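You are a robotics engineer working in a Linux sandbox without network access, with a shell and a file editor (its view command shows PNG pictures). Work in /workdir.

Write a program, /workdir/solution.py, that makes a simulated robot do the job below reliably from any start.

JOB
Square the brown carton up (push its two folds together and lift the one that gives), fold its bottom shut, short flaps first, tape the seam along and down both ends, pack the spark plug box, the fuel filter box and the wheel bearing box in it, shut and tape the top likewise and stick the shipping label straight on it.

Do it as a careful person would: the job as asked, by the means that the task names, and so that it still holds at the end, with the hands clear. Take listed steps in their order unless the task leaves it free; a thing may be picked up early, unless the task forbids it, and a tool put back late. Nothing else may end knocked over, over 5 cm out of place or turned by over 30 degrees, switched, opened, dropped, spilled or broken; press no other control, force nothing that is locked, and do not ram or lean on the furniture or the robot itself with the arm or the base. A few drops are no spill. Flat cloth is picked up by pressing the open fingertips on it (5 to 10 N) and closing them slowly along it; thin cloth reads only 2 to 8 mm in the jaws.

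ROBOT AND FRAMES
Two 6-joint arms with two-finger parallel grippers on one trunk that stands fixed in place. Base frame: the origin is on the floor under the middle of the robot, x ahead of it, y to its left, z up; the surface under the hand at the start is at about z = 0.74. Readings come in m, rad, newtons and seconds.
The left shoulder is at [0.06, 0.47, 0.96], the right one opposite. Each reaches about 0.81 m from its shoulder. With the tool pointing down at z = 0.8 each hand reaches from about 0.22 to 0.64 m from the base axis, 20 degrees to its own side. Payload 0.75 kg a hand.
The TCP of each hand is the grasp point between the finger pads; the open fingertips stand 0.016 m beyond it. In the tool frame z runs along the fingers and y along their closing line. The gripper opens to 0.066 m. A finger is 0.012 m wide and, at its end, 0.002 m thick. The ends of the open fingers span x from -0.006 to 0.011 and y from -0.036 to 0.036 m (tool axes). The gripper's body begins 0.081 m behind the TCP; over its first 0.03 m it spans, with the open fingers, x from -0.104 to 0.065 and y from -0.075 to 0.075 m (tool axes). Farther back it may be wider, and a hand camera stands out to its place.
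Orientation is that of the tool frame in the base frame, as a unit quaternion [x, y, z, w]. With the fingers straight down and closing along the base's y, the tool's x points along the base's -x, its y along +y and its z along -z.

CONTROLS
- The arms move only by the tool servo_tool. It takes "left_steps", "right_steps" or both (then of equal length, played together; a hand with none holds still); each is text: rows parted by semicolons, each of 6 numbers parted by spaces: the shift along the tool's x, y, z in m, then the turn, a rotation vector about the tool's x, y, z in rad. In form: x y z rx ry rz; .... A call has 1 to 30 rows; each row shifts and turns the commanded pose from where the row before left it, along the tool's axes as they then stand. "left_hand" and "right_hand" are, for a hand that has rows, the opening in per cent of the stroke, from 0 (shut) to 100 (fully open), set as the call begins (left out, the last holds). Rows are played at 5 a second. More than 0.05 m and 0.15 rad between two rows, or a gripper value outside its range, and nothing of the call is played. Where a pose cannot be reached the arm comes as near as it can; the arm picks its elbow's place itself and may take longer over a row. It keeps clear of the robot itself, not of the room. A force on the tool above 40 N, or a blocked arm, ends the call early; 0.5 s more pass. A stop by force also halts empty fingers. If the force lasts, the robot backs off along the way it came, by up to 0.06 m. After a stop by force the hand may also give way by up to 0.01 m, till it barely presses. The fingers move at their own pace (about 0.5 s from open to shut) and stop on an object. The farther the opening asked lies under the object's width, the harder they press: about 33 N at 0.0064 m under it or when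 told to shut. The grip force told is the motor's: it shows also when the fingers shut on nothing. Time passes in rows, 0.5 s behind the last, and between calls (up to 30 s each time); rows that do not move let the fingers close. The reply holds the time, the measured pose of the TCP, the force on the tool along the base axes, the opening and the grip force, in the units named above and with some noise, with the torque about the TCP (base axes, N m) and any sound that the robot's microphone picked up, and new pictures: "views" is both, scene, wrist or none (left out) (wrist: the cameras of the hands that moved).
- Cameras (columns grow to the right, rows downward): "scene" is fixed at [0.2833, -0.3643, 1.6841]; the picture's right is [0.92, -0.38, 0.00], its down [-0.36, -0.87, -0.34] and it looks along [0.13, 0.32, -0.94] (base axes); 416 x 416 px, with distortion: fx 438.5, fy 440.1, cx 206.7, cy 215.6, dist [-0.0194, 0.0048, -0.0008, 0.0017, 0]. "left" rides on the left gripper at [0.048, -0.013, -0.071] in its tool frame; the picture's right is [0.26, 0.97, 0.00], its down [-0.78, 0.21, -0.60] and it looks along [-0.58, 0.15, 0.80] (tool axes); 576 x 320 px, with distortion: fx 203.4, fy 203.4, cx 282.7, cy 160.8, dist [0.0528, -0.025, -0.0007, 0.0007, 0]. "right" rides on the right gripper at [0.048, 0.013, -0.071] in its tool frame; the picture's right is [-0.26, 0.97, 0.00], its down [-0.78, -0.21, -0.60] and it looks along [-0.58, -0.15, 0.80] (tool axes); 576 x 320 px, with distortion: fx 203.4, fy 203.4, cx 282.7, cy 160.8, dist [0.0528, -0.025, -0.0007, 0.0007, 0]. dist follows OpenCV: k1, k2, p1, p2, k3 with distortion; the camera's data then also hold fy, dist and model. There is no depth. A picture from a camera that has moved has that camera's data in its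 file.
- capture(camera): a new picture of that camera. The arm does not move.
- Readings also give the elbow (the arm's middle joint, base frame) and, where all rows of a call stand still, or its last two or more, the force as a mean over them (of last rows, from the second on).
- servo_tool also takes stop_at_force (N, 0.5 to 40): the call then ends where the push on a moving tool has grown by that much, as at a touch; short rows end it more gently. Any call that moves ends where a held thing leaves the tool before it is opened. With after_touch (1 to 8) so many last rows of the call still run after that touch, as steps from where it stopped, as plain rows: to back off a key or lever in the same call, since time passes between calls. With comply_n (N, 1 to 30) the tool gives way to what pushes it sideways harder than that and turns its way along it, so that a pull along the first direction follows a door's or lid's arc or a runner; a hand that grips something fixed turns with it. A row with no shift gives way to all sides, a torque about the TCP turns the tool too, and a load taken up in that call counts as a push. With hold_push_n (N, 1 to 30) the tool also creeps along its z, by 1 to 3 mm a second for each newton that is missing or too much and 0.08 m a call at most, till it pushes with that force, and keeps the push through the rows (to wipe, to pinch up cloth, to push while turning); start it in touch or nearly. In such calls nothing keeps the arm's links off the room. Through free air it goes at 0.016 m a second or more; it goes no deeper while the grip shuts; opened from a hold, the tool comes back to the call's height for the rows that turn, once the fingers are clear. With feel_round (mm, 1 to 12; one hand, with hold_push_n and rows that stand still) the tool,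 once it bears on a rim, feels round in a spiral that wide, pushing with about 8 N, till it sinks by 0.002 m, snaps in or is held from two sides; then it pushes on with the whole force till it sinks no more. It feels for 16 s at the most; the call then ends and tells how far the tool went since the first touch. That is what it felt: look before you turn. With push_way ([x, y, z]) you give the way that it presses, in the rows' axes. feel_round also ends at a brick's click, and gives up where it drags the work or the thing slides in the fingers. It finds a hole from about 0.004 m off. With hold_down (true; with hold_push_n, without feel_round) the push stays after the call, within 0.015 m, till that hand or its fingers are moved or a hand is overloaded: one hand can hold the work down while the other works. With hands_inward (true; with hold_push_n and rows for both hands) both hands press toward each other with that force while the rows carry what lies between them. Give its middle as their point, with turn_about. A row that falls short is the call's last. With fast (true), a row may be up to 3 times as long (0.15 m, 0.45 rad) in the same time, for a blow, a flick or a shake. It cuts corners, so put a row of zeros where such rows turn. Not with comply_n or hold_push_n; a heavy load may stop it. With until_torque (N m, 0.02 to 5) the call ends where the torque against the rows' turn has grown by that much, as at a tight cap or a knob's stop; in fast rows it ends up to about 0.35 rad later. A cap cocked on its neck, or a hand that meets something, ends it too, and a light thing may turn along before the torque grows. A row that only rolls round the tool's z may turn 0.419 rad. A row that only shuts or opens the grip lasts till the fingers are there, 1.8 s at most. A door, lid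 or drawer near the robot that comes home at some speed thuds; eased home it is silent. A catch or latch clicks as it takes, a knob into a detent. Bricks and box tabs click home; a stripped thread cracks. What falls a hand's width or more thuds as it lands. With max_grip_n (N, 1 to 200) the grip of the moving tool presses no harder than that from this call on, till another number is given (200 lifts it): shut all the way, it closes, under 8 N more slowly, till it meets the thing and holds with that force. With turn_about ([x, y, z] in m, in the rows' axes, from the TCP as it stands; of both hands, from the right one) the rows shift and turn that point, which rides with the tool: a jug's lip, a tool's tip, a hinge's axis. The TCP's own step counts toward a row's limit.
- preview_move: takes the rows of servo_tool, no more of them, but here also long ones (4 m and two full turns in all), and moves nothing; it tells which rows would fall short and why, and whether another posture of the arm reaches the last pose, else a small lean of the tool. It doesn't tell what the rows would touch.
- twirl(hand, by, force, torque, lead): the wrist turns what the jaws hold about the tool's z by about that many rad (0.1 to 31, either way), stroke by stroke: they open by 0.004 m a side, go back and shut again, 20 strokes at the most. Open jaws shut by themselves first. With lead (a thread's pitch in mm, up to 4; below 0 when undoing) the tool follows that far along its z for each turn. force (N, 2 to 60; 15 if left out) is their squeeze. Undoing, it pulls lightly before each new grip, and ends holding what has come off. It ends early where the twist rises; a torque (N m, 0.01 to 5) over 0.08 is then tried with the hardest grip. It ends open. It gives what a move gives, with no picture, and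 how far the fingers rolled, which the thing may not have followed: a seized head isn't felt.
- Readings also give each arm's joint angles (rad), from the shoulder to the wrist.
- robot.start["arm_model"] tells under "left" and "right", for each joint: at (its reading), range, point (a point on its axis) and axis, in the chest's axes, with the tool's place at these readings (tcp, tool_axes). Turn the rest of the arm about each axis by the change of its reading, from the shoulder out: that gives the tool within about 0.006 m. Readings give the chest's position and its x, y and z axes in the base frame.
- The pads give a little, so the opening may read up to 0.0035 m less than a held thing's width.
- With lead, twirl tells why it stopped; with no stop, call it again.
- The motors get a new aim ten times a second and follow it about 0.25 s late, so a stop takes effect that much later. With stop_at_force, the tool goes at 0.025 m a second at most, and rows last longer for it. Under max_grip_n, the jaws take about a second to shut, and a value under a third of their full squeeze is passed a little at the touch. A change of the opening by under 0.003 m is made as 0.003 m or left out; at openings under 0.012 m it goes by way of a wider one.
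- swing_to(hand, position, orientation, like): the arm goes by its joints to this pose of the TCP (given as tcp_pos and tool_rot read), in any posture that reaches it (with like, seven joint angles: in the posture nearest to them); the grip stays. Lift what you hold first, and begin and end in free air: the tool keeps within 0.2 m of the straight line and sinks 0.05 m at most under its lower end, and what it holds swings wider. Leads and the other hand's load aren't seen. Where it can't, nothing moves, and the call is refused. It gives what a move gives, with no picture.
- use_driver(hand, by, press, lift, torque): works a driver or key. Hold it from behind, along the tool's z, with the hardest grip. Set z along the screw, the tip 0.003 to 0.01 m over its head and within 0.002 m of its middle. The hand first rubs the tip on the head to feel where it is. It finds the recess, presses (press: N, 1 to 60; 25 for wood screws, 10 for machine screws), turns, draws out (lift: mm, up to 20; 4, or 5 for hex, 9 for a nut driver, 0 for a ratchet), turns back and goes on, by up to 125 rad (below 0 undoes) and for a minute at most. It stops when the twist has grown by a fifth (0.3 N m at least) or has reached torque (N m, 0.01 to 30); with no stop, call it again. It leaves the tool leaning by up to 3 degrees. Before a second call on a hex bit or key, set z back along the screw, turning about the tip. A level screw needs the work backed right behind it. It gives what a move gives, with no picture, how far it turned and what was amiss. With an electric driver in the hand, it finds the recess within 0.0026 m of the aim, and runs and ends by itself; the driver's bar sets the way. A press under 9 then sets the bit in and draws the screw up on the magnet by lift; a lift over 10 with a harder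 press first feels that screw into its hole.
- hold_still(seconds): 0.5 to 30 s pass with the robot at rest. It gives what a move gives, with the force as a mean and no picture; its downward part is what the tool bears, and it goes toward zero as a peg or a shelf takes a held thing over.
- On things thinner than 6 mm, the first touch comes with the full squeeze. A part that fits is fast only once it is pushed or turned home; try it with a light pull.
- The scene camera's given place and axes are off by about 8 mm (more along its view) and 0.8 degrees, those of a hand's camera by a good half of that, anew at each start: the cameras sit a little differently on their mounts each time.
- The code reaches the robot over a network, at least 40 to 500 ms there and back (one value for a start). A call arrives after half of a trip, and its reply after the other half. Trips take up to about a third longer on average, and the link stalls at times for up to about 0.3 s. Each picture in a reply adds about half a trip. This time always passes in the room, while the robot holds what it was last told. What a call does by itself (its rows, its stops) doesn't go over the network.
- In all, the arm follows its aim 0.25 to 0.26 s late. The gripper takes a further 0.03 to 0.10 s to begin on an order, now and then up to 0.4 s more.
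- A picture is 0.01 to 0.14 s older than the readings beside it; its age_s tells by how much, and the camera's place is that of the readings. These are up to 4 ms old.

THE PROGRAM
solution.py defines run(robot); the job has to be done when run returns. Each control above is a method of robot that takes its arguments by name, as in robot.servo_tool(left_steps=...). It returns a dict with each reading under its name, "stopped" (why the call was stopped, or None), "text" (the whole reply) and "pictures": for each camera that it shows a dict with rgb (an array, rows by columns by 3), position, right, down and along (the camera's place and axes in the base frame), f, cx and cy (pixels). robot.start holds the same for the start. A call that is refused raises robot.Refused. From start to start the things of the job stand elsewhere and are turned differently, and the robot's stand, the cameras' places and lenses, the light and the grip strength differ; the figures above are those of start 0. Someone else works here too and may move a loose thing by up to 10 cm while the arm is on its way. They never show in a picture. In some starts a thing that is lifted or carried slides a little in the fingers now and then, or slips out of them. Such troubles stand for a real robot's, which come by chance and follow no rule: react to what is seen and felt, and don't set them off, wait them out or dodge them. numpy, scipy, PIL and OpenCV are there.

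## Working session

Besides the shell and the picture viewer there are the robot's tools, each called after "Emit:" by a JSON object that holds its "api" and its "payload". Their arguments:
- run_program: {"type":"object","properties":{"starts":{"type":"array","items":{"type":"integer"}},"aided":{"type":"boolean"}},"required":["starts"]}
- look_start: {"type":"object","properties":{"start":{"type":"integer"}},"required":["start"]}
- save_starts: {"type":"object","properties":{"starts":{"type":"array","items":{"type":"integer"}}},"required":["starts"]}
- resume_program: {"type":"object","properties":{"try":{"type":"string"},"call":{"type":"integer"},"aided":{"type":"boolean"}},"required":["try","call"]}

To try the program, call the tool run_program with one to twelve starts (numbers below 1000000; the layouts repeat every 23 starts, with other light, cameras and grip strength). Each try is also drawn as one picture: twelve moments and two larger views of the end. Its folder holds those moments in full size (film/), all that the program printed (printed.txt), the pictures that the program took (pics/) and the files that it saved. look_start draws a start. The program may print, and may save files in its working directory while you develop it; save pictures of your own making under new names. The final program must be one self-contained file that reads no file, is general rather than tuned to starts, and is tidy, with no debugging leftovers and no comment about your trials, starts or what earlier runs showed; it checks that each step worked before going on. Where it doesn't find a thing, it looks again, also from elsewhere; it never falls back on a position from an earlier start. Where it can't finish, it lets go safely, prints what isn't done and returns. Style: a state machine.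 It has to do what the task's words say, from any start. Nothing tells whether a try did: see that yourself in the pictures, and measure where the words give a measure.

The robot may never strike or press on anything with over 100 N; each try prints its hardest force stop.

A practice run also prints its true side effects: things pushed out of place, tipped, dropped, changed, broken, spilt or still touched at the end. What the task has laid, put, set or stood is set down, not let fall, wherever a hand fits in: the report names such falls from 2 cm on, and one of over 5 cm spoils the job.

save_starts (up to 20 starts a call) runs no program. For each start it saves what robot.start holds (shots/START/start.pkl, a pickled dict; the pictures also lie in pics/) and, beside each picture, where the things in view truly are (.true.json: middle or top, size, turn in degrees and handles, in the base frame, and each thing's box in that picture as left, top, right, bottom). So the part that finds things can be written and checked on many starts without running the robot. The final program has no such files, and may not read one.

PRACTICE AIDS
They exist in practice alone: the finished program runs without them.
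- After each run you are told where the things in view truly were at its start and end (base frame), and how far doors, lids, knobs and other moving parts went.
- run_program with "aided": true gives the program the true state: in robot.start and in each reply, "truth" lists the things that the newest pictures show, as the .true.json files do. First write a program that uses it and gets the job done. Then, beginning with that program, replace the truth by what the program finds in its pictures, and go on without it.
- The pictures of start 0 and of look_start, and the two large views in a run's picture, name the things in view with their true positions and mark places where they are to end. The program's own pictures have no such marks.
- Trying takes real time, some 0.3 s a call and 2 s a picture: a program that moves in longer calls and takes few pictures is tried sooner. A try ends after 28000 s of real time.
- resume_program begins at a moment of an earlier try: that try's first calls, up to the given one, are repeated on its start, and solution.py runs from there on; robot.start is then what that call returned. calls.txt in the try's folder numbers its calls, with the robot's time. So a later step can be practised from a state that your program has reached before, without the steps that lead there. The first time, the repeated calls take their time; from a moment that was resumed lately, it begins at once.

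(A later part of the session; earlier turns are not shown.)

```bash
cd /workdir; for f in harness load world geo truth0 e35 e34 e33 e32; do echo "### $f"; cat dev/$f.py; done
```

```text
### harness
from load import *
import traceback
class Proxy:
    def __init__(s,robot,n=0):
        s._r=robot; s.start=robot.start; s.Refused=robot.Refused; s.n=n; s.truth={}; s.t0=time.time(); s.clock=0; s.body=None; s.take(robot.start,'start',{})
    def take(s,r,name,kw):
        s.fresh={t['name']:t for t in r.get('truth') or []}; s.truth.update(s.fresh); s.clock=r.get('clock',s.clock); s.last=r
        e={k:v for k,v in r.items() if k!='pictures'}; e.update(call=name,kw=kw,n=s.n,wall=time.time()-s.t0,pics={})
        if s.body: e['arms']={h:dict(goal=a.goal.copy(),errors=a.errors.copy(),sent=a.sent.p.copy(),sentR=a.sent.R.copy(),push=a.push.copy()) for h,a in s.body.arms.items()}; e['scene_errors']=s.body.scene_errors
        for c,p in (r.get('pictures') or {}).items():
            e['pics'][c]={k:v for k,v in p.items() if k!='rgb'}; fn='p%04d_%s.png'%(s.n,c); e['pics'][c]['file']=fn
            cv2.imwrite(fn,p['rgb'][...,::-1])
        with open('log.pkl','ab') as f: pickle.dump(e,f)
        for line in r.get('text','').split('\n'):
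            if not line.startswith(('clock','left','right','chest','pictures','truth','taken')) and line.strip(): say('  #%d %s'%(s.n,line[:200]))
        return r
    def __getattr__(s,name):
        def f(**kw):
            r=getattr(s._r,name)(**kw); s.n+=1; return s.take(r,name,kw)
        return f
_log=[]
def say(*a):
    if not _log: _log.append(open('log.txt','w'))
    print(*a,file=_log[0],flush=True)
class NS: pass
def begin(robot,ck=None):
    if ck is None:
        px=Proxy(robot); body=Body(px); st=NS()
    else:
        body,st,n=pickle.load(open('/workdir/runs/'+ck+'.pkl','rb')); px=Proxy(robot,n); body.robot=px; body.read(robot.start)
    px.body=body; return body,st
def mark(body,st,name):
    px=body.robot; body.robot=None
    pickle.dump((body,st,px.n),open(name+'.pkl','wb')); body.robot=px; say('MARK',name,'call',px.n,'t',px.clock,'wall %.0f'%(time.time()-px.t0))
def rep(body,tag=''):
    px=body.robot; out=[]
    for a in body.arms.values():
        out.append('%s e%s F%s w%.0f'%(a.name[0],np.round((a.pose.p-a.target.p)*1000).astype(int).tolist(),np.round(a.force).astype(int).tolist(),a.width*1000))
    T=px.fresh; c=''
    for n,t in sorted(T.items()):
        if 'now' in t: w=n.split(); c+=' %s%s:%.0f'%(w[2][0].upper(),w[3][0],t['now'])
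    if 'brown carton' in T: t=T['brown carton']; c+=' C%s y%.0f t%s'%(t['centre'],t['yaw'],t['tilt'])
    say('%d %s'%(px.n,tag),*out,'|',c)
def snap(body,tag='',*cams):
    V=[body.look(c) for c in cams or ['scene']]; rep(body,tag); return V
def guarded(f):
    def run(robot):
        try: f(robot)
        except Exception: say(traceback.format_exc()[-900:])
    return run
def peek(b,arm,eye,tgt,low=0.80,keep=None,pitch=-0.3,go=True):
    """put the arm's camera at eye, looking at tgt (a little above the fingers)"""
    if not hasattr(arm,'seat'): arm.seat=b.look(arm.name).seat
    pts=np.vstack([HAND_BODY,finger_points(arm.width)]); best=[]
    for roll in np.arange(0,360,15)*DEG:
        T=Pose(eye,aim(vec(*tgt)-vec(*eye),vec(1,0.01,0.013))@rz(roll)@rx(pitch))@arm.seat.inv(); P=T@pts
        if P[:,2].min()>low and arm.room(T)>0.1 and (keep is None or keep(P)): best.append((abs(arm.ik(T)-arm.goal).max(),roll,T))
    if not best: say('no peek',eye); return None
    T=min(best,key=lambda x:x[0])[2]
    if go: b.sweep({arm:arm.ik(T)}); b.call('hold_still',seconds=0.5); return b.look(arm.name)
    return T
def cpose(b):
    """true pose of the carton from its walls: x from right wall to left wall, z along the tube (toward the top flaps)"""
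    T=b.robot.fresh; g=lambda n:T.get('brown carton '+n)
    return {n:vec(*t['centre']) for n in ('left wall','right wall','back wall') for t in [g(n)] if t},{n:vec(*t['axis']) for n in ('left wall','right wall','back wall') for t in [g(n)] if t}
### load
import glob,pickle,json,time,os,sys
for _f in sorted(glob.glob('/workdir/src/p*.py')): exec(compile(open(_f).read(),_f,'exec'))
np.set_printoptions(precision=4,suppress=True,linewidth=170)
def readlog(d):
    out=[]
    with open(d+'/log.pkl','rb') as f:
        while True:
            try: e=pickle.load(f); out.append({**(out[-1] if out else {}),**e})
            except EOFError: return out
class Fake:
    class Refused(Exception): pass
    def __init__(s,start): s.start=start
def logviews(d,body=None):
    L=readlog(d); body=body or Body(Fake(L[0])); V=[]
    for e in L:
        body.read(e)
        if 'arms' in e:
            for h,a in e['arms'].items(): body.arms[h].errors=a['errors']
            body.scene_errors=e['scene_errors']
        for c,p in e['pics'].items():
            v=View({**p,'rgb':cv2.imread(d+'/'+p['file'])[...,::-1].copy()},body.arms.get(c)); v.file=p['file']; v.e=e
            v.pose=v.placed(body.scene_errors if v.arm is None else v.arm.errors); V.append(v)
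    return body,V
### world
from load import *
from truth0 import truth,flatpose
def obstacles(S,G):
    """S: spares board frame (x along .35), G: gun centre frame"""
    return dict(feeder=Block(S@flat(0.094,-0.02,0),0.142,0.12,0.082),red=Block(S@flat(-0.125,-0.03,0),0.026,0.088,0.032),green=Block(S@flat(-0.05,-0.055,0),0.036,0.07,0.04),
      blue=Block(S@flat(-0.045,0.055,0),0.048,0.048,0.03),handle=Block(G@flat(-0.089,-0.017,0),0.13,0.022,0.053),roll=Block(G@flat(0.035,0.01,0),0.106,0.106,0.064),roller=Block(G@flat(0.12,-0.035,0),0.07,0.056,0.063),
      table=Block(flat(0.6,0,0),0.7,1.6,0.0),leaflet=Block(flat(0.8,-0.03,0),0.2,0.44,0.265))
def worlds():
    out={}
    for s in range(21):
        T=truth(s)
        if 'spares board' not in T: continue
        t=T['spares board']; S=flat(*t['centre'][:2],(t['yaw']+90)*DEG)
        g=T.get('red tape gun'); G=flat(*g['centre'][:2],g['yaw']*DEG) if g else flat(0.45,0.325,0)
        out[s]=obstacles(S,G)
    return out
W=worlds()
def check(arm,poses,width=STROKE,skip=(),tag='',wrist=1):
    pts=np.vstack([HAND_BODY,finger_points(width)]); P=np.vstack([p@pts for p in poses]); o={}
    for s,w in W.items():
        for k,b in w.items():
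            if k in skip: continue
            d=b.distance(P).min()
            if d<o.get(k,(0.02,))[0]: o[k]=(round(d,3),s)
    Q=[arm.ik(p,wrist) for p in poses]; room=min(arm.room(p,wrist) for p in poses)
    if any(q is None for q in Q): print(tag,arm.name,'UNREACHABLE',[i for i,q in enumerate(Q) if q is None]); return
    Q=np.array(Q)/DEG
    print(tag,arm.name,'room %.0f jump %.0f'%(room/DEG,abs(np.diff(Q,axis=0)).max() if len(Q)>1 else 0),Q.min(0).round(),Q.max(0).round(),{k:(float(v[0]),v[1]) for k,v in o.items()})
LA,RA=Arm('left'),Arm('right')
### geo
from world import *
from scipy.spatial import cKDTree
class Box:
    def __init__(s,frame,half): s.frame=frame; s.half=vec(*half)
    distance=Block.distance
def panels(K,up=(0,0,0,0),down=(0,0)):
    """K at wall centre; up: near,far,left,right flap angles (deg); down: short,long"""
    o={}
    for n,yaw,d,w,h,a,a2 in (('near',180,0.11,0.075,0.0475,up[0],down[0]),('far',0,0.11,0.075,0.0475,up[1],down[0]),('left',90,0.075,0.11,0.051,up[2],down[1]),('right',-90,0.075,0.11,0.051,up[3],down[1])):
        F=K@Pose(R=rz(yaw*DEG))
        o[n+'W']=Box(F@Pose((d+0.00175,0,0)),(0.00175,w,h))
        o[n+'F']=Box(F@Pose((d,0,h),ry(-a*DEG))@Pose((0.00175,0,0.0375)),(0.00175,w-0.003,0.0375))
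        o[n+'D']=Box(F@Pose((d,0,-h),ry(a2*DEG))@Pose((0.00175,0,-0.0375)),(0.00175,w-0.003,0.0375))
    return o
def dense(lo,hi): return lattice(lo,hi,0.006)
CAM=vec(0.052,0,-0.078)
def shell(P,lo,hi): 
    P=dense(lo,hi); return P[((abs(P-lo)<1e-6)|(abs(P-hi)<1e-6)).any(1)]
BODY=np.vstack([shell(0,(-0.03,-0.075,-0.105),(0.03,0.075,-0.075)),shell(0,(0.04,-0.027,-0.09),(0.064,0.027,-0.066)),shell(0,(-0.11,-0.022,-0.14),(-0.06,0.022,-0.09)),shell(0,(-0.033,-0.033,-0.23),(0.033,0.033,-0.105))])
def limb(arm,pose,wrist):
    q=arm.ik(pose,wrist); _,p,_=arm.chain(q); return np.linspace(p[2],p[3],16)
def near(obs,P):
    d,k=min((b.distance(P).min(),k) for k,b in obs.items()); return '%s %.0f'%(k,d*1000)
def apart(PL,PR,wl=STROKE,wr=STROKE,bl=1,br=1,extra=None):
    A=PL@np.vstack([BODY,finger_points(wl)]); B=PR@np.vstack([BODY,finger_points(wr)])
    if extra is not None: A=np.vstack([A,extra])
    d=cKDTree(A).query(B)[0].min()
    try:
        a,b=limb(LA,PL,bl),limb(RA,PR,br)
        d=min(d,cKDTree(A).query(b)[0].min()-0.035,cKDTree(B).query(a)[0].min()-0.035,cKDTree(a).query(b)[0].min()-0.07)
    except Exception: pass
    return d
def short(K,side,d,h,y,tau,beta,width=STROKE):
    """inner fingertip d inside the hinge, h above it"""
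    R=aim(vec(math.tan(beta*DEG) if side>0 else 0,-side*math.tan(tau*DEG),-1),side*Y)
    inner=-np.sign(R[0,1])*side
    return K@Pose(vec(side*(0.11-d),-side*y,0.0475+h)-R@vec(-0.002,inner*width/2,TIP),R)
SHORT=[(-0.035,0.09,0.01,54,28),(-0.035,0.058,0.01,46,22),(0.012,0.052,0.01,38,16),(0.04,0.04,0.022,32,12),(0.04,0.0,0.043,28,12),(0.036,-0.028,0.043,27,12)]
def long_(K,side,x,d,h,tau,skew=0,width=0.0):
    R=rz(skew*DEG)@aim(vec(0,-side*math.sin(tau*DEG),-math.cos(tau*DEG)),side*Y)
    return K@Pose(vec(x,side*(0.075-d),0.051+h)-R@vec(0.010,0,TIP),R)
if __name__=='__main__':
    K=flat(0.419,0.027,0,0.866)
    for k in SHORT[:2]: print([round(r.room(short(K,r.side,*k))/DEG) for r in (LA,RA)])
    for k in ((-0.02,0.055,50),(0.03,0.045,45),(0.055,0.004,45)):
        a=max(0,math.degrees(math.atan2(k[0],k[1]))); O=panels(K,(90,90,a,a)); P={s:long_(K,s,0,*k) for s in (1,-1)}
        print(k,'a %.0f'%a,[(near(O,P[r.side]@BODY),round(r.room(P[r.side])/DEG)) for r in (LA,RA)],'apart %.0f'%(1000*apart(P[1],P[-1])))
### truth0
import sys; sys.path.insert(0,'/workdir/dev')
from load import *
def truth(s):
    T={}
    for f in glob.glob(f'/workdir/shots/{s}/pics/*.true.json'):
        t=json.load(open(f)); t=t['things']
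        T.update({x['name']:x for x in t})
    return T
def flatpose(T):
    c=T['brown carton back wall']; a=c['axis']; return flat(*c['centre'][:2],math.atan2(-a[1],-a[0]))@Pose((0,0.075,0))
if __name__=='__main__':
  for s in range(21):
    T=truth(s); C=flatpose(T); o='%2d C %.3f %.3f %4.0f z%.3f|'%(s,*C.p[:2],C.yaw/DEG,T['brown carton back wall']['centre'][2])
    for n,k in (('spares board','S'),('tape gun board','GB'),('red tape gun','G'),('wheel bearing box','W'),('label feeder','F')):
        if n in T:
            t=T[n]; P=flat(*t['centre'][:2],t['yaw']*DEG); cs=np.array([[a*t['size'][0]/2,b_*t['size'][1]/2,0] for a in np.linspace(-1,1,21) for b_ in np.linspace(-1,1,21)])
            loc=C.inv()@(P@cs); m=abs(loc[:,0])<0.08
            gap=(abs(loc[m,1]).min()-0.185) if m.any() else 0.999
            o+=' %s(%.3f %.3f %4.0f gap %3.0f)'%(k,*t['centre'][:2],t['yaw'],gap*1000) if k in('S','GB','G') else ' %s %3.0f'%(k,gap*1000)
    print(o)
### e35
from harness import *
from steps import *
from e34 import where
H=Pose((0,0,0.007))@HG
def gun(b,K):
    t=b.robot.fresh.get('red tape gun'); G=b.left.pose@H.inv(); k=K.inv()@G
    say('     roller',k.p.round(4),'lean %.1f'%(math.atan2(-k.R[0,0],-k.R[2,0])/DEG),'off',t and ((vec(*t['centre'])-G@vec(-0.141,0.05,0))*1000).round(),t and (t['yaw'],t['tilt']),'w',b.left.width)
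@guarded
def run(robot):
    b,st=begin(robot,'068_start20/released'); L,R=b.left,b.right; P=(L,R); K=flat(0.4263,-0.0025,25*DEG,0.7923)
    def go(f,ks,speed=0.04,load=1): b.move({a:[f(K,a.side,*k)[0] for k in ks] for a in P},speed=speed,push={a:[load*f(K,a.side,*k)[1] for k in ks] for a in P})
    A=K.shifted(0.025*Z); B=flat(0.425,0.015,42*DEG,A.p[2]); T=35*DEG
    def follow(S,F,speed=0.08,out=0):
        b.move({a:[palm2(k,a.side,l,t,out) for k,l,t in S] for a in P},speed=speed,spin=0.45,push={a:[-a.side*F*k.R[:,1] for k,l,t in S] for a in P})
    b.move({a:a.target.shifted(0.08*Z+0.06*a.side*K.R[:,1]) for a in P})
    b.sweep({a:a.ik(palm2(A,a.side,0,T,0.05).shifted(0.12*Z),-1) for a in P},left_hand=100,right_hand=100)
    follow([(A,0,T)],0,out=0.02); b.settle(*P); follow([(A,0,T)],0,0.03); b.press({a:-a.side*7*A.R[:,1] for a in P})
    follow(slide_path(A,B,0,T,T)[1:],7,0.05); snap(b,'steered'); follow([(B,0,T)],0); follow([(B,0,T)],0,out=0.025)
    b.move({a:a.target.shifted(0.12*Z) for a in P},left_hand=0,right_hand=0); snap(b,'off'); K=st.K=where(b); say(K.p,K.yaw/DEG); mark(b,st,'steered')
    for a in P: a.drift*=0; b.swing(a,a.ik(fold_long(K,a.side,0,0.057)[0].back(0.03).shifted(0.06*Z),1))
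    go(fold_long,[(10,0.057)],0.08,0); b.settle(*P)
    for A in ((25,40,60),(75,90)): go(fold_long,[(x,0.056) for x in A])
    snap(b,'shut'); mark(b,st,'shut')
    b.move({R:straddle(K,0.03,-0.015,0.066,lift=0.008)},speed=0.005,right_hand=100); b.move({R:[straddle(K,0.03,-0.003,0.066,lift=0.008),straddle(K,0.03,0,0.066)]},speed=0.02); rep(b,'straddle')
    b.press({R:-16*Z,L:0*Z}); b.move({L:L.target.back(0.1).shifted(0.05*Z)},left_hand=100); snap(b,'held','scene','left','right'); mark(b,st,'held')
    G1=G0.shifted(vec(0.002,-0.002,0)); g=(rolled(G1,7)@HG).shifted(-0.005*Z)
    b.sweep({L:REST}); b.sweep({L:L.ik(g.back(0.12),-1)}); b.move({L:g.back(0.06)},left_hand=70); b.settle(L)
    b.move({L:g},speed=0.05); b.settle(L); b.grip(L,0.0); b.call('hold_still',seconds=0.5)
    b.move({L:[rolled(G1,a,0.001)@HG for a in range(15,86,10)]},speed=0.06,spin=0.4,push={L:1.5*Z})
    L.load=(0.38,H.inv()@COM); L.probe=H.inv().p
    b.move({L:rolled(G1,85,0.1)@HG},speed=0.06,push={L:0*Z})
    b.move({L:[gun_at(flat(0.5,0.36,0),0,0.92,-40)@H,gun_at(flat(0.36,0.2,25*DEG),0,0.93,-35)@H,gun_at(K,-0.14,0.12,-38)@H]}); snap(b,'hang'); gun(b,K); mark(b,st,'hang')
    def go(ks,speed=0.035,**kw):
        A=[lay(K,H,*k) for k in ks]; b.move({L:[a[0] for a in A]},speed=speed,spin=0.35,push={L:[a[1] for a in A]},**kw)
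    def see(t): snap(b,t); gun(b,K)
    go([(-0.178,-40,0,0,0.012)],0.06); b.settle(L); see('before'); mark(b,st,'before')
    go([(-0.178,-40,0,0,0.0),(-0.178,-40,5,0,-0.002)],0.015); see('pressed')
    go([(-0.173,-40,5,0.3),(-0.1315,-40,5,0.3)]); see('up'); mark(b,st,'up')
### e34
from harness import *
from steps import *
def where(b,z=0.7923):
    t=b.robot.fresh['brown carton']; yaw=wrap(t['yaw']*DEG-0.4,math.pi)+0.4
    return flat(*t['centre'][:2],yaw,z)@Pose((0.003,-0.077,0))
@guarded
def run(robot):
    b,st=begin(robot,'065_start20/packed'); L,R=b.left,b.right; P=(L,R); L.drift*=0; R.drift*=0; b.swing(L,REST); b.swing(R,REST); snap(b); K=where(b); say(K.p,K.yaw/DEG)
    def go(f,ks,speed=0.04,load=1): b.move({a:[f(K,a.side,*k)[0] for k in ks] for a in P},speed=speed,push={a:[load*f(K,a.side,*k)[1] for k in ks] for a in P})
    S=lambda a:fold_short(K,a.side,-8,0.06)[0]
    b.sweep({a:a.ik(S(a).shifted(0.06*Z+0.06*a.side*K.R[:,1]),1) for a in P},left_hand=0,right_hand=0,max_grip_n=200)
    b.move({a:[S(a).shifted(0.045*Z),S(a)] for a in P},speed=0.08); b.settle(*P); snap(b,'beside')
    for ks in (SA[:5],SA[5:8],SA[8:]):
        go(fold_short,ks); snap(b,str(ks[-1]))
        if max(abs(a.pose.p-a.target.p).max() for a in P)>0.011: mark(b,st,'stuck'); return
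    b.call('hold_still',seconds=2.5); rep(b)
    go(fold_short,[(120,0.04),(90,0.04),(55,0.05)],0.05,0); b.move({a:a.target.shifted(0.04*Z) for a in P}); snap(b,'short'); mark(b,st,'short')
    S=lambda a:fold_long(K,a.side,-85,0.095)[0]
    b.move({a:[S(a).shifted(0.075*Z),S(a)] for a in P},speed=0.1); b.settle(*P); snap(b,'under')
    go(fold_long,[(-78,0.06)],load=0.3)
    for A in ((-60,-40,-20,0),(20,40,60),(75,88)):
        go(fold_long,[(x,0.057) for x in A]); snap(b,str(A))
        if max(abs(a.pose.p-a.target.p).max() for a in P)>0.012: return
    b.call('hold_still',seconds=2)
    go(fold_long,[(65,0.057),(40,0.057),(15,0.06),(-10,0.07)],0.06,0); snap(b,'released'); mark(b,st,'released')
    K=where(b); say(K.p,K.yaw/DEG); A=K.shifted(0.025*Z); B=flat(0.425,0.015,42*DEG,A.p[2]); T=40*DEG
    def follow(S,F,speed=0.08,out=0):
        b.move({a:[palm2(k,a.side,l,t,out) for k,l,t in S] for a in P},speed=speed,spin=0.45,push={a:[-a.side*F*k.R[:,1] for k,l,t in S] for a in P})
    b.move({a:palm2(A,a.side,0,T,0.025).shifted(0.06*Z) for a in P},left_hand=100,right_hand=100)
    follow([(A,0,T)],0,out=0.02); b.settle(*P); follow([(A,0,T)],0,0.03); b.press({a:-a.side*7*A.R[:,1] for a in P})
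    follow(slide_path(A,B,0,T,T)[1:],7,0.05); snap(b,'steered'); follow([(B,0,T)],0); follow([(B,0,T)],0,out=0.025)
    b.move({a:a.target.shifted(0.07*Z) for a in P},left_hand=0,right_hand=0); snap(b,'off'); K=st.K=where(b); say(K.p,K.yaw/DEG); mark(b,st,'steered')
    go(fold_long,[(0,0.057)],0.08,0); b.settle(*P)
    for A in ((20,40,60),(75,90)): go(fold_long,[(x,0.056) for x in A])
    snap(b,'shut'); mark(b,st,'shut')
### e33
from harness import *
from steps import *
@guarded
def run(robot):
    b,st=begin(robot,'064_start20/rest'); L,R=b.left,b.right; P=(L,R); snap(b)
    K=flat(0.416,0.0015,27*DEG,0.7923)
    S=lambda a,x:splay(K,a.side,x)[0]
    b.sweep({a:a.ik(S(a,-3).shifted(0.06*Z+0.08*a.side*K.R[:,1]),1) for a in P})
    b.move({a:[S(a,-3).shifted(0.04*Z),S(a,-3)] for a in P},speed=0.06); b.settle(*P); snap(b,'in')
    for A in ((5,15,30,45,60),(75,90,105,115)):
        b.move({a:[S(a,x) for x in A] for a in P},speed=0.04,push={a:[splay(K,a.side,x)[1] for x in A] for a in P}); snap(b,str(A))
    b.call('hold_still',seconds=2)
    b.move({a:[S(a,x) for x in (90,65,45,25)] for a in P},speed=0.06,push={a:0*Z for a in P})
    b.move({a:a.target.shifted(0.07*Z) for a in P}); b.sweep({a:REST for a in P}); snap(b,'splayed'); mark(b,st,'splayed')
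    T=b.robot.truth
    for n,h,w,x,y,lean,al,yaw in (('spark plug box',0.026,0.026,0.024,0.012,10,-0.01,90),('fuel filter box',0.034,0.036,0.018,-0.028,10,-0.004,90),('wheel bearing box',0.024,0.048,-0.046,0,0,0.008,-90)):
        B=flat(*T[n]['centre'][:2],-yaw*DEG if n[0]!='w' else 0,BOARD_TOP+h)
        g=pinch(B,0,lean,al); p=pinch(K@Pose((x,y,-0.0448+h+0.002)),0,lean,al); top=pinch(K@Pose((x/2,-0.015,0.125+h)),0,lean,al)
        say(n,near(panels(K,(0,0,-58,-58)),np.vstack([g.shifted(d*Z)@BODY for d in (0,0.03,0.06)])))
        b.sweep({R:R.ik(g.shifted(0.13*Z))}); b.move({R:g.shifted(0.03*Z)},right_hand=min(100,(w+0.02)/STROKE*100)); b.settle(R); b.move({R:g},speed=0.05); b.settle(R)
        b.grip(R,0,12); b.call('hold_still',seconds=0.7); rep(b,'grip')
        b.move({R:g.shifted(0.03*Z)},speed=0.05); b.move({R:[g.shifted(0.17*Z),top]}); b.settle(R); snap(b,'top','scene','right')
        b.move({R:[p.shifted(0.09*Z),p.shifted(0.025*Z)]},speed=0.07); rep(b,'near'); b.move({R:p},speed=0.03); snap(b,'down','scene','right')
        b.grip(R,R.width+0.009,12); rep(b,'open'); b.move({R:[p.shifted(0.09*Z),top.shifted(-0.01*Z)]},speed=0.08); snap(b,'out','right')
        t=b.robot.fresh.get(n); say('   ',t and ((K.inv()@vec(*t['centre'])).round(4),t['yaw'],t['tilt']))
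        b.move({R:top.shifted(-0.12*Y)}); mark(b,st,n[:4])
    b.sweep({R:REST}); snap(b,'packed'); mark(b,st,'packed')
### e32
from harness import *
from steps import *
from e18 import where
@guarded
def run(robot):
    b,st=begin(robot,'059_start20/rest'); L,R=b.left,b.right; P=(L,R)
    K=flat(0.409,0.044,35*DEG,0.866); M=flat(0.42,0.02,0,0.866)
    def follow(S,F,speed=0.08,out=0):
        b.move({a:[palm2(k,a.side,l,t,out) for k,l,t in S] for a in P},speed=speed,spin=0.45,push={a:[-a.side*F*k.R[:,1] for k,l,t in S] for a in P})
    T=35*DEG
    b.sweep({a:a.ik(palm2(K,a.side,0,T,0.05).shifted(0.1*Z),-1) for a in P})
    follow([(K,0,T)],0,out=0.025); b.settle(*P); follow([(K,0,T)],0,0.03); b.press({a:-a.side*7*K.R[:,1] for a in P}); snap(b,'squeezed')
    follow(slide_path(K,M,0,T,T)[1:],7,0.05); snap(b,'steered')
    follow([(M,0,T)],0); follow([(M,0,T)],0,out=0.012); 
    S=tumble_path(M,M,0.126,0.1135,-20*DEG)
    follow([(M,*S[0][1:])],0,out=0.012); b.settle(*P); follow([(M,*S[0][1:])],0,0.03); b.press({a:-a.side*14*Y for a in P}); snap(b,'held')
    follow(S[:6],14); snap(b,'45'); follow(S[6:],14); k,l,t=S[-1]; k=k.shifted(-0.015*Z); follow([(k,l,t)],14,0.02); snap(b,'down')
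    b.press({a:0*Z for a in P}); follow([(k,l,t)],0,0.04,out=0.02); snap(b,'off'); mark(b,st,'lying')
    N=flat(0.42,0.02,0,TABLE+0.1135)
    follow([(N@Pose((-0.03*(70-l)/140,0,0)),l*DEG,gentle(l*DEG)) for l in range(60,-71,-10)],0,0.15,out=0.02)
    S=tumble_path(M,M,0.1135,0.055,-70*DEG,(-0.03,0,0)); k,l,t=S[0]; k=k.shifted(-0.015*Z)
    b.settle(*P); follow([(k,l,t)],0,0.03); b.press({a:-a.side*14*Y for a in P}); snap(b,'held')
    follow(S[:6],14); snap(b,'45'); follow(S[6:],14); k,l,t=S[-1]; k=k.shifted(-0.015*Z); follow([(k,l,t)],14,0.02); snap(b,'down')
    b.press({a:0*Z for a in P}); follow([(k,l,t)],0,0.04,out=0.012); snap(b,'off'); mark(b,st,'upright')
    A=flat(0.42,0.02,0,0.815); B=flat(0.41,0,27*DEG,0.815); T=38*DEG
    follow([(A,0,T)],0,out=0.012); b.settle(*P); follow([(A,0,T)],0,0.03); b.press({a:-a.side*7*Y for a in P})
    follow(slide_path(A,B,0,T,T)[1:],7,0.05); snap(b,'steered'); follow([(B,0,T)],0); follow([(B,0,T)],0,out=0.03)
    b.move({a:a.target.shifted(0.15*Z) for a in P}); b.sweep({a:REST for a in P}); snap(b,'rest'); mark(b,st,'rest')
```

```bash
cd /workdir; for f in e4 e5 e15 e18 e20 e21 e22 e26 e27 e29 e31 t4; do echo "### $f"; cat dev/$f.py; done; cat dev/use.sh dev/lg.sh
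```

```text
### e4
from harness import *
@guarded
def run(robot):
    b,st=begin(robot,'009_start20/down'); L,R=b.left,b.right
    snap(b,'start')
    def fork(side,y,z,tilt):
        Rt=aim(vec(0,-side*math.sin(tilt),-math.cos(tilt)),side*Y)
        return C@Pose(vec(0,y,z+max(0,0.012*math.sin(tilt)-z))-Rt@vec(-0.002,0,TIP),Rt)
    def tips(): return [np.round((C.inv()@(a.pose@vec(-0.002,0,TIP)))*1000,1).tolist() for a in (L,R)]
    def opened():
        w=[t['now'] for t in b.robot.fresh.values() if 'right wall' in t['name']]
        if w and w[0]>3: 
            snap(b,'opened'); mark(b,st,'open'); return True
    for tl,t,hA in ((16,16,3),(16,8,2),(20,0,2),(16,22,6.5)):
        c=b.robot.truth['brown carton']; yaw=(c['yaw']+90)*DEG; C=flat(*c['centre'][:2],yaw,TABLE)@Pose((0,-0.075,0))
        tl*=DEG; t*=DEG; hA/=1000; hB=0
        b.move({L:fork(1,0.193,0.015,tl),R:fork(-1,-0.193,0.015,t)},speed=0.03)
        b.move({L:fork(1,0.191,hB,tl),R:fork(-1,-0.191,hA,t)},speed=0.03); b.settle(R,within=0.0007); rep(b,'off %.0f %.0f %.4f'%(tl/DEG,t/DEG,hA)); say(tips())
        b.move({L:fork(1,0.184,hB,tl),R:fork(-1,-0.183,hA,t)},speed=0.02,push={L:-3*Z})
        F=24
        b.press({L:-F*C.R[:,1]-5*Z,R:F*C.R[:,1]}); rep(b,'F %d'%F); say(tips())
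        for dz in (0.004,0.008,0.014,0.025):
            b.move({R:fork(-1,-0.183,hA+dz,t)},speed=0.02); rep(b,'dz %.3f'%dz); say(tips())
            if opened(): return
        b.move({R:fork(-1,-0.183,hA+0.002,t)},speed=0.03)
        b.press({L:0*Y,R:0*Y})
        b.move({L:L.target.shifted(0.008*Y),R:R.target.shifted(-0.008*Y)},speed=0.03)
    snap(b,'end')
### e5
from harness import *
@guarded
def run(robot):
    b,st=begin(robot,'015_start20/a60'); L,R=b.left,b.right
    C=flat(0.467,0.027,0,TABLE)
    def fork(side,y,z,tilt):
        Rt=aim(vec(0,-side*math.sin(tilt),-math.cos(tilt)),side*Y)
        return C@Pose(vec(0,y,z+max(0,0.012*math.sin(tilt)-z))-Rt@vec(-0.002,0,TIP),Rt)
    def both(a,f,y0,tl,tr,out=0):
        a*=DEG; f*=DEG; s=math.sin(a/2)
        return {L:fork(1,y0+0.22*math.cos(f)+0.002*s+out,0.22*math.sin(f)+0.001,tl*DEG),
                R:fork(-1,y0-0.148*math.cos(a-f)-0.003*s-out,-0.001+0.15*math.sin(a-f),tr*DEG)}
    u=C.R[:,1]; last=vec(60,11,-0.0525,27,8)
    for F,*k in ((3,90,22,-0.09,36,8),(3,115,35,-0.11,44,12),(3,130,41,-0.12,50,16),(3,140,45,-0.13,54,20),(2,125,27,-0.135,56,16),(1,112,12,-0.14,58,12),(0.5,102,0,-0.14,58,8),(0,92,0,-0.14,58,8)):
        P=[both(*x) for x in np.linspace(last,k,4)[1:]]; last=k
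        b.move({L:[p[L] for p in P],R:[p[R] for p in P]},speed=0.06,push={L:-F*u,R:F*u}); rep(b,'a %d %d'%tuple(k[:2]))
        if k[0] in (140,102): snap(b,''); mark(b,st,'a%d'%k[0])
    b.move({L:L.target.shifted(0.02*u+0.02*Z),R:R.target.shifted(-0.06*u)},speed=0.04); snap(b,'off')
    b.move({L:L.target.shifted(0.03*u+0.12*Z),R:R.target.shifted(0.08*Z)})
    b.call('hold_still',seconds=5); snap(b,'later'); mark(b,st,'sq')
### e15
from harness import *
from e6 import clear
from t4 import palm,tilt
@guarded
def run(robot):
    b,st=begin(robot,'016_start20/a140'); L,R=b.left,b.right; P=(L,R); snap(b)
    def fork(side,y,z,tilt,x):
        Rt=aim(vec(0,-side*math.sin(tilt),-math.cos(tilt)),side*Y)
        return Pose(vec(x,y,TABLE+max(z,0.003+0.012*math.sin(tilt)))-Rt@vec(-0.002,0,TIP),Rt)
    def both(a,f,y0,tl,tr,x,low):
        a*=DEG; f*=DEG; s=math.sin(a/2)
        return {L:fork(1,y0+0.22*math.cos(f)+0.003*s,0.22*math.sin(f)+0.001-low,tl*DEG,x),
                R:fork(-1,y0-0.148*math.cos(a-f)-0.003*s,-0.001+0.15*math.sin(a-f)-low,tr*DEG,x)}
    last=vec(137,45,-0.103,54,20,0.467,0)
    for F,*k in ((2,120,45,-0.07,45,28,0.455,0.003),(1.5,105,50,-0.02,35,32,0.44,0.006),(1,95,58,0.03,30,38,0.43,0.008),(0.5,88,70,0.07,28,42,0.43,0.008),(0,84,81,0.095,28,42,0.43,0.008)):
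        Q=[both(*x) for x in np.linspace(last,k,4)[1:]]; last=k
        c=clear([p[a] for p in Q for a in P])
        if c[0]<0.002: say('clear',c); return
        b.move({L:[p[L] for p in Q],R:[p[R] for p in Q]},speed=0.06,push={L:-F*Y,R:F*Y}); rep(b,'a %d %d'%tuple(k[:2]))
    b.move({L:L.target.shifted(0.03*Y),R:R.target.shifted(-0.02*Y+0.01*Z)},speed=0.04); snap(b,'off')
    b.move({L:L.target.shifted(0.06*Y+0.03*Z),R:R.target.shifted(-0.04*Y+0.15*Z)}); b.sweep({a:REST for a in P}); snap(b,'rest'); mark(b,st,'lying')
    T=b.robot.fresh; c0=vec(*T['brown carton']['centre']); c1=vec(*T['brown carton back wall']['centre']); yaw=(T['brown carton']['yaw']+90)*DEG; say(c0,c1,yaw)
    K0=flat(*((c0+c1)/2)[:2],0,TABLE+0.113)@Pose((0,-0.012,0)); l0=-70*DEG
    hold=lambda K,a,s,out=0: palm(K,a.side,l0,tilt(l0+s*90*DEG),0.0785,out)
    def at(s):
        a=s*90*DEG; k=K0.toward(flat(0.42,0.03,0),min(1,2*s)); k.p[2]=TABLE+0.113*math.cos(a)+0.126*math.sin(a)+0.015
        return k@Pose(R=ry(a))
    c=clear([hold(K0,a,0,0.04) for a in P]); say(c)
    if c[0]<0.004: return
    b.sweep({a:a.ik(hold(K0,a,0,0.05).shifted(0.12*Z),-1) for a in P}); b.move({a:hold(K0,a,0,0.04) for a in P}); b.settle(L,R)
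    b.move({a:hold(K0,a,0) for a in P},speed=0.03); rep(b,'touch')
    b.press({a:-a.side*14*Y for a in P}); snap(b,'squeezed'); mark(b,st,'held')
    b.move({a:hold(at(0),a,0) for a in P},speed=0.04)
    for s0 in (0,0.5):
        b.move({a:[hold(at(s),a,s) for s in s0+np.arange(1,6)*0.1] for a in P},speed=0.08,spin=0.4); rep(b,'s %.1f'%(s0+0.5))
        if abs(b.left.pose.p-b.left.target.p).max()>0.012: return
    snap(b,'turned')
    b.move({a:a.target.shifted(-0.015*Z) for a in P},speed=0.02); rep(b,'down')
    b.press({a:0*Z for a in P})
    b.move({a:a.target.shifted(0.03*a.side*Y) for a in P},speed=0.03); snap(b,'off')
    b.move({a:a.target.shifted(0.05*a.side*Y+0.15*Z) for a in P}); b.sweep({a:REST for a in P}); snap(b,'rest'); mark(b,st,'up')
### e18
from harness import *
from t4 import palm,tilt
from steps import short2,SH,SF,level,LG
def where(b):
    t=b.robot.fresh['brown carton']; c=vec(*t['centre']); yaw=wrap(t['yaw']*DEG,math.pi)
    return Pose(c,rz(yaw))@Pose((0,-0.0768,0))
@guarded
def run(robot):
    b,st=begin(robot,'041_start20/held'); L,R=b.left,b.right; P=(L,R)
    K0=flat(0.433,0.02,0,TABLE+0.113); l0=-70*DEG; K1=flat(0.415,0.04,25*DEG)
    hold=lambda K,a,s,out=0: palm(K,a.side,l0,tilt(l0+s*90*DEG),0.0785,out)
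    def at(s):
        a=s*90*DEG; k=K0.toward(K1,min(1,2*s)); k.R=rz(25*DEG*max(0,2*s-1)); k.p[2]=TABLE+0.113*math.cos(a)+0.126*math.sin(a)+0.015
        return k@Pose(R=ry(a))
    b.move({a:hold(at(0),a,0) for a in P},speed=0.04)
    for s0 in (0,0.5):
        b.move({a:[hold(at(s),a,s) for s in s0+np.arange(1,6)*0.1] for a in P},speed=0.08,spin=0.4,push={a:-a.side*14*at(s0+0.5).R[:,1] for a in P}); rep(b,'s %.1f'%(s0+0.5))
        if abs(b.left.pose.p-b.left.target.p).max()>0.012: return
    n=K1.R[:,1]
    b.move({a:a.target.shifted(-0.015*Z) for a in P},speed=0.02); rep(b,'down')
    b.press({a:0*Z for a in P})
    b.move({a:a.target.shifted(0.03*a.side*n) for a in P},speed=0.03); snap(b,'off'); mark(b,st,'off')
    b.move({a:a.target.shifted(0.03*a.side*n+0.15*Z) for a in P}); b.sweep({a:REST for a in P}); snap(b,'rest'); mark(b,st,'up')
    K=where(b); say(K.p,K.yaw/DEG); K.p[2]=0.866
    b.sweep({a:a.ik(short2(K,a.side,*SH[0]).shifted(0.12*a.side*n+0.03*Z)) for a in P})
    b.move({a:[short2(K,a.side,*k) for k in SH[:2]] for a in P}); b.settle(*P); snap(b,'beside')
    for k,F in zip(SH[2:],SF[2:]):
        b.move({a:short2(K,a.side,*k) for a in P},speed=0.04,push={a:K.R@vec(a.side*F[0],0,F[1]) for a in P}); rep(b,str(k))
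        if max(abs(a.pose.p-a.target.p).max() for a in P)>0.014: snap(b,'stuck'); return
    snap(b,'125'); mark(b,st,'s125')
    w=0.012
    b.play({a:[a.goal]*7 for a in P},left_hand=w/STROKE*100,right_hand=w/STROKE*100,max_grip_n=15,push={a:-1*Z for a in P})
    snap(b,'pinched'); mark(b,st,'pinched')
    b.play({a:[a.goal]*4 for a in P},left_hand=100,right_hand=100,max_grip_n=200,push={a:0*Z for a in P}); rep(b,'open')
    b.move({a:[short2(K,a.side,0.033,0.0,0.04,25,0),short2(K,a.side,0.033,0.04,0.03,25,0),short2(K,a.side,0.02,0.10,0,48,10)] for a in P},speed=0.06); snap(b,'out'); mark(b,st,'short')
### e20
from harness import *
from steps import short2,SH,SF,level,LG
from e18 import where
def arc(a,r): a*=DEG; return r*math.sin(a)-0.0035*math.cos(a), r*math.cos(a)+0.0035*math.sin(a)
def F(a,r,M=0.22): a*=DEG; return -M/r*math.cos(a),-M/r*math.sin(a)
@guarded
def run(robot):
    b,st=begin(robot,'046_start20/s60'); L,R=b.left,b.right; P=(L,R)
    K=flat(0.4145,0.0374,25*DEG,0.866); n=K.R[:,1]
    def go(ks,f=(0,0),speed=0.04):
        b.move({a:[short2(K,a.side,*k) for k in ks] for a in P},speed=speed,push={a:K.R@vec(a.side*f[0],0,f[1]) for a in P})
    go([(*arc(45,0.062),0,25,0),(*arc(30,0.062),0,25,0),(*arc(15,0.062),0,25,0)]); snap(b,'lifted')
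    K=where(b); K.p[2]=0.866; say(K.p,K.yaw/DEG)
    y=0.034
    go([(*arc(15,0.06),y,25,0),(*arc(33,0.06),y,25,0)])
    go([(*arc(a,0.06),y,25,0) for a in (45,57,68)],F(68,0.06)); rep(b,'68')
    go([(*arc(a,0.058),y,25,0) for a in (80,92)],F(92,0.058)); snap(b,'92'); mark(b,st,'s92')
    for amp in (0.006,0.01):
        if max(a.pose.p[2]-a.target.p[2] for a in P)<0.005: break
        go([(*arc(92,0.058),y+s*amp,25,0) for s in (-1,1,0)],F(92,0.058),0.025); snap(b,'wiggled')
    else: return
    go([(0.04,-0.012,y,25,0),(0.033,-0.028,y,25,0)],(2.5,-3)); snap(b,'125'); mark(b,st,'s125')
    w=0.012
    b.move({a:short2(K,a.side,0.03,-0.028,y,25,0) for a in P},push={a:-1*Z for a in P})
    b.play({a:[a.goal]*7 for a in P},left_hand=w/STROKE*100,right_hand=w/STROKE*100,max_grip_n=15)
    snap(b,'pinched'); mark(b,st,'pinched')
    b.play({a:[a.goal]*4 for a in P},left_hand=100,right_hand=100,max_grip_n=200,push={a:0*Z for a in P}); rep(b,'open')
    go([(0.033,0.0,y,25,0),(0.033,0.04,0.03,25,0),(0.02,0.10,0,48,10)],speed=0.06); snap(b,'out'); mark(b,st,'short')
### e21
from harness import *
from steps import *
from e18 import where
@guarded
def run(robot):
    b,st=begin(robot,'047_start20/s125'); L,R=b.left,b.right; P=(L,R)
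    K=flat(0.4132,0.0368,29*DEG,0.866); n=K.R[:,1]; y=0.034
    def go(ks,f=(0,0),speed=0.04):
        b.move({a:[short2(K,a.side,*k) for k in ks] for a in P},speed=speed,push={a:K.R@vec(a.side*f[0],0,f[1]) for a in P})
    go([(0.033,-0.03,y,25,0)],(0,-1)); w=0.009
    for _ in range(3):
        try: b.play({a:[a.goal]*4 for a in P},left_hand=w/STROKE*100,right_hand=w/STROKE*100,max_grip_n=18); break
        except Lost: pass
    b.call('hold_still',seconds=2); snap(b,'pinched')
    b.play({a:[a.goal]*4 for a in P},left_hand=100,right_hand=100,max_grip_n=200,push={a:0*Z for a in P}); rep(b,'open')
    go([(0.033,-0.02,y,25,0),(0.033,0.0,y,25,0),(0.033,0.04,0.03,25,0),(0.02,0.10,0,48,10)],speed=0.06); rep(b,'out'); b.swing(L,L.goal); b.swing(R,R.goal); snap(b,'out'); mark(b,st,'short')
    K=where(b); K.p[2]=0.866; say(K.p,K.yaw/DEG); st.K=K
    r={L:0.052,R:0.06}; n=K.R[:,1]
    b.move({a:[lflap(K,a.side,0.03,0,r[a],off=0.03).shifted(0.06*Z),lflap(K,a.side,0.03,0,r[a],off=0.015)] for a in P},left_hand=0,right_hand=0); b.settle(*P)
    for A in ((0,12),(25,40),(55,70),(80,90)):
        f=FF(A[-1],0.058,0.25)
        b.move({a:[lflap(K,a.side,0.03,x,r[a]) for x in A] for a in P},speed=0.035,push={a:a.side*f[0]*n+f[1]*Z for a in P}); rep(b,str(A))
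        if max(abs(a.pose.p-a.target.p).max() for a in P)>0.012: snap(b,'stuck'); return
    snap(b,'shut'); mark(b,st,'shut')
    b.move({R:straddle(K,0.03,-0.015,0.066,lift=0.008)},speed=0.005,right_hand=100); b.move({R:[straddle(K,0.03,-0.003,0.066,lift=0.008),straddle(K,0.03,0,0.066)]},speed=0.02); rep(b,'straddle')
    b.press({R:-11*Z,L:0*Z}); b.move({L:L.target.back(0.1).shifted(0.05*Z)},left_hand=100); snap(b,'held','scene','left','right'); mark(b,st,'held')
### e22
from harness import *
from steps import *
def gun(b,tag=''):
    t=b.robot.fresh.get('red tape gun'); say('     gun',t and (t['centre'],t['yaw'],t['tilt']),'pred',(b.left.pose@HG.inv()@vec(-0.141,0.05,0)).round(3),[ (n,t) for n,t in b.robot.fresh.items() if 'tape' in n and 'gun' not in n])
@guarded
def run(robot):
    b,st=begin(robot,'051_start20/held'); L,R=b.left,b.right; P=(L,R)
    K=flat(0.411,0.044,34*DEG,0.866); st.K=K
    g=(rolled(G0,7)@HG).shifted(-0.005*Z)
    b.sweep({L:REST}); b.sweep({L:L.ik(g.back(0.12),-1)}); b.move({L:g.back(0.06)},left_hand=70); b.settle(L)
    b.move({L:g},speed=0.05); b.settle(L); snap(b,'around','left','scene'); gun(b)
    b.grip(L,0.0); b.call('hold_still',seconds=0.5); snap(b,'gripped','left','scene'); gun(b); mark(b,st,'grip')
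    b.move({L:[rolled(G0,a,0.001)@HG for a in range(15,86,10)]},speed=0.06,spin=0.4,push={L:1.5*Z}); snap(b,'rolled','left','scene'); gun(b)
    b.move({L:rolled(G0,85,0.1)@HG},speed=0.06,push={L:3.8*Z}); snap(b,'lifted','left'); 
    b.move({L:[gun_at(flat(0.5,0.36,0),0,0.92,-50)@HG,gun_at(flat(0.36,0.28,15*DEG),0,0.90,-25)@HG]}); snap(b,'hang','left','scene'); gun(b); mark(b,st,'hang')
### e26
from harness import *
from steps import *
H=Pose((0,0,0.007))@HG
def gun(b,K):
    t=b.robot.fresh.get('red tape gun'); G=b.left.pose@H.inv()
    say('     roller',(K.inv()@G.p).round(4),'off',t and ((vec(*t['centre'])-G@vec(-0.141,0.05,0))*1000).round(),t and (t['yaw'],t['tilt']),'w',b.left.width)
@guarded
def run(robot):
    b,st=begin(robot,'057_start20/before'); L,R=b.left,b.right; P=(L,R); K=st.K
    L.load=(0.38,H.inv()@COM); L.probe=H.inv().p; L.push=0*Z
    def go(ks,speed=0.035,**kw):
        A=[lay(K,H,*k) for k in ks]; b.move({L:[a[0] for a in A]},speed=speed,spin=0.35,push={L:[a[1] for a in A]},**kw)
    def see(t): snap(b,t); gun(b,K)
    go([(-0.175,-50,0,0,0.012)]); b.settle(L); see('before')
    go([(-0.175,-50,0,0,0.0),(-0.175,-50,5,0,-0.002)],0.015); see('pressed')
    go([(-0.17,-50,4.5),(-0.1315,-50,4.5)]); see('up')
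    go([(-0.127,-48,4.5),(-0.122,-44,5),(-0.117,-38,6),(-0.1125,-30,7),(-0.09,-15,11)],0.02); see('top'); mark(b,st,'top')
    b.move({R:[R.target.back(0.05).shifted(0.02*Z),side_hold(K,-0.02,-0.06).back(0.04)]},push={R:[0*Z,0*Z]}); see('free')
    b.move({R:side_hold(K,-0.02,-0.06)},speed=0.04); b.press({R:-14*Z}); see('side'); mark(b,st,'side')
    go([(-0.06,-8,10),(0.0,-8,10)]); see('mid')
    go([(0.06,0,9),(0.1,20,6)]); see('end'); mark(b,st,'end')
    go([(0.1125,30,5),(0.117,36,5),(0.122,43,5),(0.127,50,5),(0.1315,54,5),(0.16,55,5),(0.2,55,5)],0.02); see('down'); mark(b,st,'down')
    for th in (48,42,36,30):
        go([(0.2,th,3,0.5)]); see('lean %d'%th)
### e27
from harness import *
from steps import *
H=Pose((0,0,0.007))@HG
def gun(b,K):
    t=b.robot.fresh.get('red tape gun'); G=b.left.pose@H.inv()
    say('     roller',(K.inv()@G.p).round(4),'off',t and ((vec(*t['centre'])-G@vec(-0.141,0.05,0))*1000).round(),t and (t['centre'],t['yaw'],t['tilt']),'w',b.left.width)
@guarded
def run(robot):
    b,st=begin(robot,'058_start20/down'); L,R=b.left,b.right; P=(L,R); K=st.K
    def go(ks,speed=0.035,**kw):
        A=[lay(K,H,*k) for k in ks]; b.move({L:[a[0] for a in A]},speed=speed,spin=0.35,push={L:[a[1] for a in A]},**kw)
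    def see(t): snap(b,t); gun(b,K)
    go([(0.2,40,3,0.3)]); go([(0.2,42,0,0,0.025)]); see('off')
    b.move({L:[gun_at(K,0.15,0.09,35)@H,gun_at(flat(0.5,0.36,10*DEG),0,0.92,-30)@H,rolled(G0,85,0.1)@H]}); see('over')
    b.move({R:R.target.back(0.06)},push={R:0*Z})
    b.move({L:rolled(G0,85,0.015)@H}); b.settle(L); 
    b.move({L:rolled(G0,85,0.0)@H},speed=0.03); see('rim'); L.load=(0.15,L.load[1])
    b.move({L:[rolled(G0,a,0.0)@H for a in range(75,4,-10)]},speed=0.06,spin=0.4); see('flat'); L.load=(0,L.load[1]); L.probe=TIP*Z
    b.grip(L,0.046); see('open'); b.move({L:L.target.back(0.12)},speed=0.08); b.grip(L,STROKE); see('clear'); mark(b,st,'back')
    b.sweep({L:REST})
    peek(b,L,K@vec(0.23,0.1,0.1),K@vec(0.11,0,0.02),low=0.80); rep(b)
    b.sweep({L:REST}); b.sweep({R:REST})
    peek(b,R,K@vec(-0.22,-0.08,0.12),K@vec(-0.11,0,0.03),low=0.86); rep(b); b.sweep({R:REST}); snap(b,'rest'); mark(b,st,'rest')
### e29
from harness import *
from steps import *
H=Pose((0,0,0.007))@HG
def gun(b,K):
    t=b.robot.fresh.get('red tape gun'); G=b.left.pose@H.inv(); k=K.inv()@G
    say('     roller',k.p.round(4),'lean %.1f'%(math.atan2(-k.R[0,0],-k.R[2,0])/DEG),'axis',k.R[:,2].round(3),'off',t and ((vec(*t['centre'])-G@vec(-0.141,0.05,0))*1000).round(),t and (t['yaw'],t['tilt']),'w',b.left.width)
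@guarded
def run(robot):
    b,st=begin(robot,'058_start20/end'); L,R=b.left,b.right; P=(L,R); K=st.K
    def go(ks,speed=0.035,yaw=0,**kw):
        F=K@Pose((0.1135,0,0),rz(yaw*DEG))@Pose((-0.1135,0,0))
        A=[lay(F,H,*k) for k in ks]; b.move({L:[a[0] for a in A]},speed=speed,spin=0.35,push={L:[a[1] for a in A]},**kw)
    def see(t): snap(b,t); gun(b,K)
    go([(0.122,25,1,1,0.004),(0.1315,35,0,1,0.008),(0.14,55,0,1,0.008),(0.146,62,0,1,0.006)],0.02); see('corner'); mark(b,st,'corner')
    go([(0.146,62,4,0.5),(0.165,62,4,0.5)],0.02); see('62,4')
    go([(0.165,62,7,0.5),(0.175,62,7,0.5)],0.02); rep(b,'62,7'); gun(b,K)
    go([(0.175,62,7,0.5),(0.185,62,7,0.5)],0.02,yaw=-3.5); see('yaw')
    go([(0.185,72,7,0.5),(0.21,72,7,0.5)],0.02,yaw=-3.5); see('72'); mark(b,st,'down')
    for th in (55,48,42,36,30):
        go([(0.21,th,4,0.3)],yaw=-3.5); rep(b,'lean %d'%th); gun(b,K)
    go([(0.21,42,0,0,0.025)]); b.move({L:[gun_at(K,0.15,0.09,35)@H,gun_at(flat(0.5,0.36,10*DEG),0,0.92,-30)@H]}); see('off')
### e31
from harness import *
from steps import *
H=Pose((0,0,0.007))@HG
def gun(b,K):
    t=b.robot.fresh.get('red tape gun'); G=b.left.pose@H.inv(); k=K.inv()@G
    say('     roller',k.p.round(4),'lean %.1f'%(math.atan2(-k.R[0,0],-k.R[2,0])/DEG),'off',t and ((vec(*t['centre'])-G@vec(-0.141,0.05,0))*1000).round(),t and (t['yaw'],t['tilt']),'w',b.left.width)
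@guarded
def run(robot):
    b,st=begin(robot,'061_start20/corner'); L,R=b.left,b.right; P=(L,R); K=st.K
    def go(ks,speed=0.035,yaw=-1.5,**kw):
        F=K@Pose((0.1135,0,0),rz(yaw*DEG))@Pose((-0.1135,0,0))
        A=[lay(F,H,*k) for k in ks]; b.move({L:[a[0] for a in A]},speed=speed,spin=0.35,push={L:[a[1] for a in A]},**kw)
    def see(t): snap(b,t); gun(b,K)
    go([(0.15,72,0,0.5,0.004),(0.15,72,7.5,0.3)],0.02); rep(b,'pressed'); gun(b,K)
    go([(0.178,72,7.5,0.3)],0.02); see('laid'); mark(b,st,'laid')
    for th in (50,44,38,32,26,20,14):
        go([(0.178,th,3,0.3)]); rep(b,'lean %d'%th); gun(b,K)
        if 'snap' in b.heard: break
    see('cut'); go([(0.178,th+5,0,0,0.025)]); see('away'); b.move({L:gun_at(K,0.17,0.09,35)@H}); b.move({L:gun_at(flat(0.5,0.38,10*DEG),0,0.92,-30)@H}); see('off')
### t4
from world import *
def palm(K,side,lean,t,half,out=0.0):
    """K: frame with y across the squeezed walls; tool x points against w"""
    n=side*Y; w=ry(lean)@Z
    Rt=aim(-(n*math.cos(t)+w*math.sin(t)),-w)
    corner=vec(-0.004 if t>0 else 0.010,0,TIP)
    return K@Pose(n*(half+out)-w*(corner[0]+0.004)-Rt@corner,Rt)
def tilt(lean,most=25*DEG,dip=0.2):
    c=math.cos(lean)
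    return min(most,math.asin(min(1,dip/c))) if c>1e-3 else most
if __name__=='__main__':
  for x,y in ((0.42,0.02),(0.40,0.05)):
    for l0 in (-90,-70,-55):
        for arm in (LA,RA):
            for wr in (1,-1):
                P=[]
                for s in np.linspace(0,1,19):
                    a=s*90*DEG; K=Pose((x,y,TABLE+0.113*math.cos(a)+0.126*math.sin(a)),ry(a))
                    P.append(palm(K,arm.side,l0*DEG,tilt(l0*DEG+a),0.0785))
                check(arm,P,tag='%.2f %.2f lean %d wr %d'%(x,y,l0,wr),wrist=wr)
#!/bin/bash
printf "import sys; sys.path.insert(0,'/workdir/dev')\n" > /workdir/solution.py; cat /workdir/dev/$1.py >> /workdir/solution.py; date
#!/bin/bash
# show the log of the newest run (or $1)
d=${1:-$(ls -d /workdir/runs/* | tail -1)}; cut -c1-${2:-190} $d/log.txt | sed -E 's/ [BFLR][bt]:-?0\b//g; s/ w(66|0)\b//g'
```

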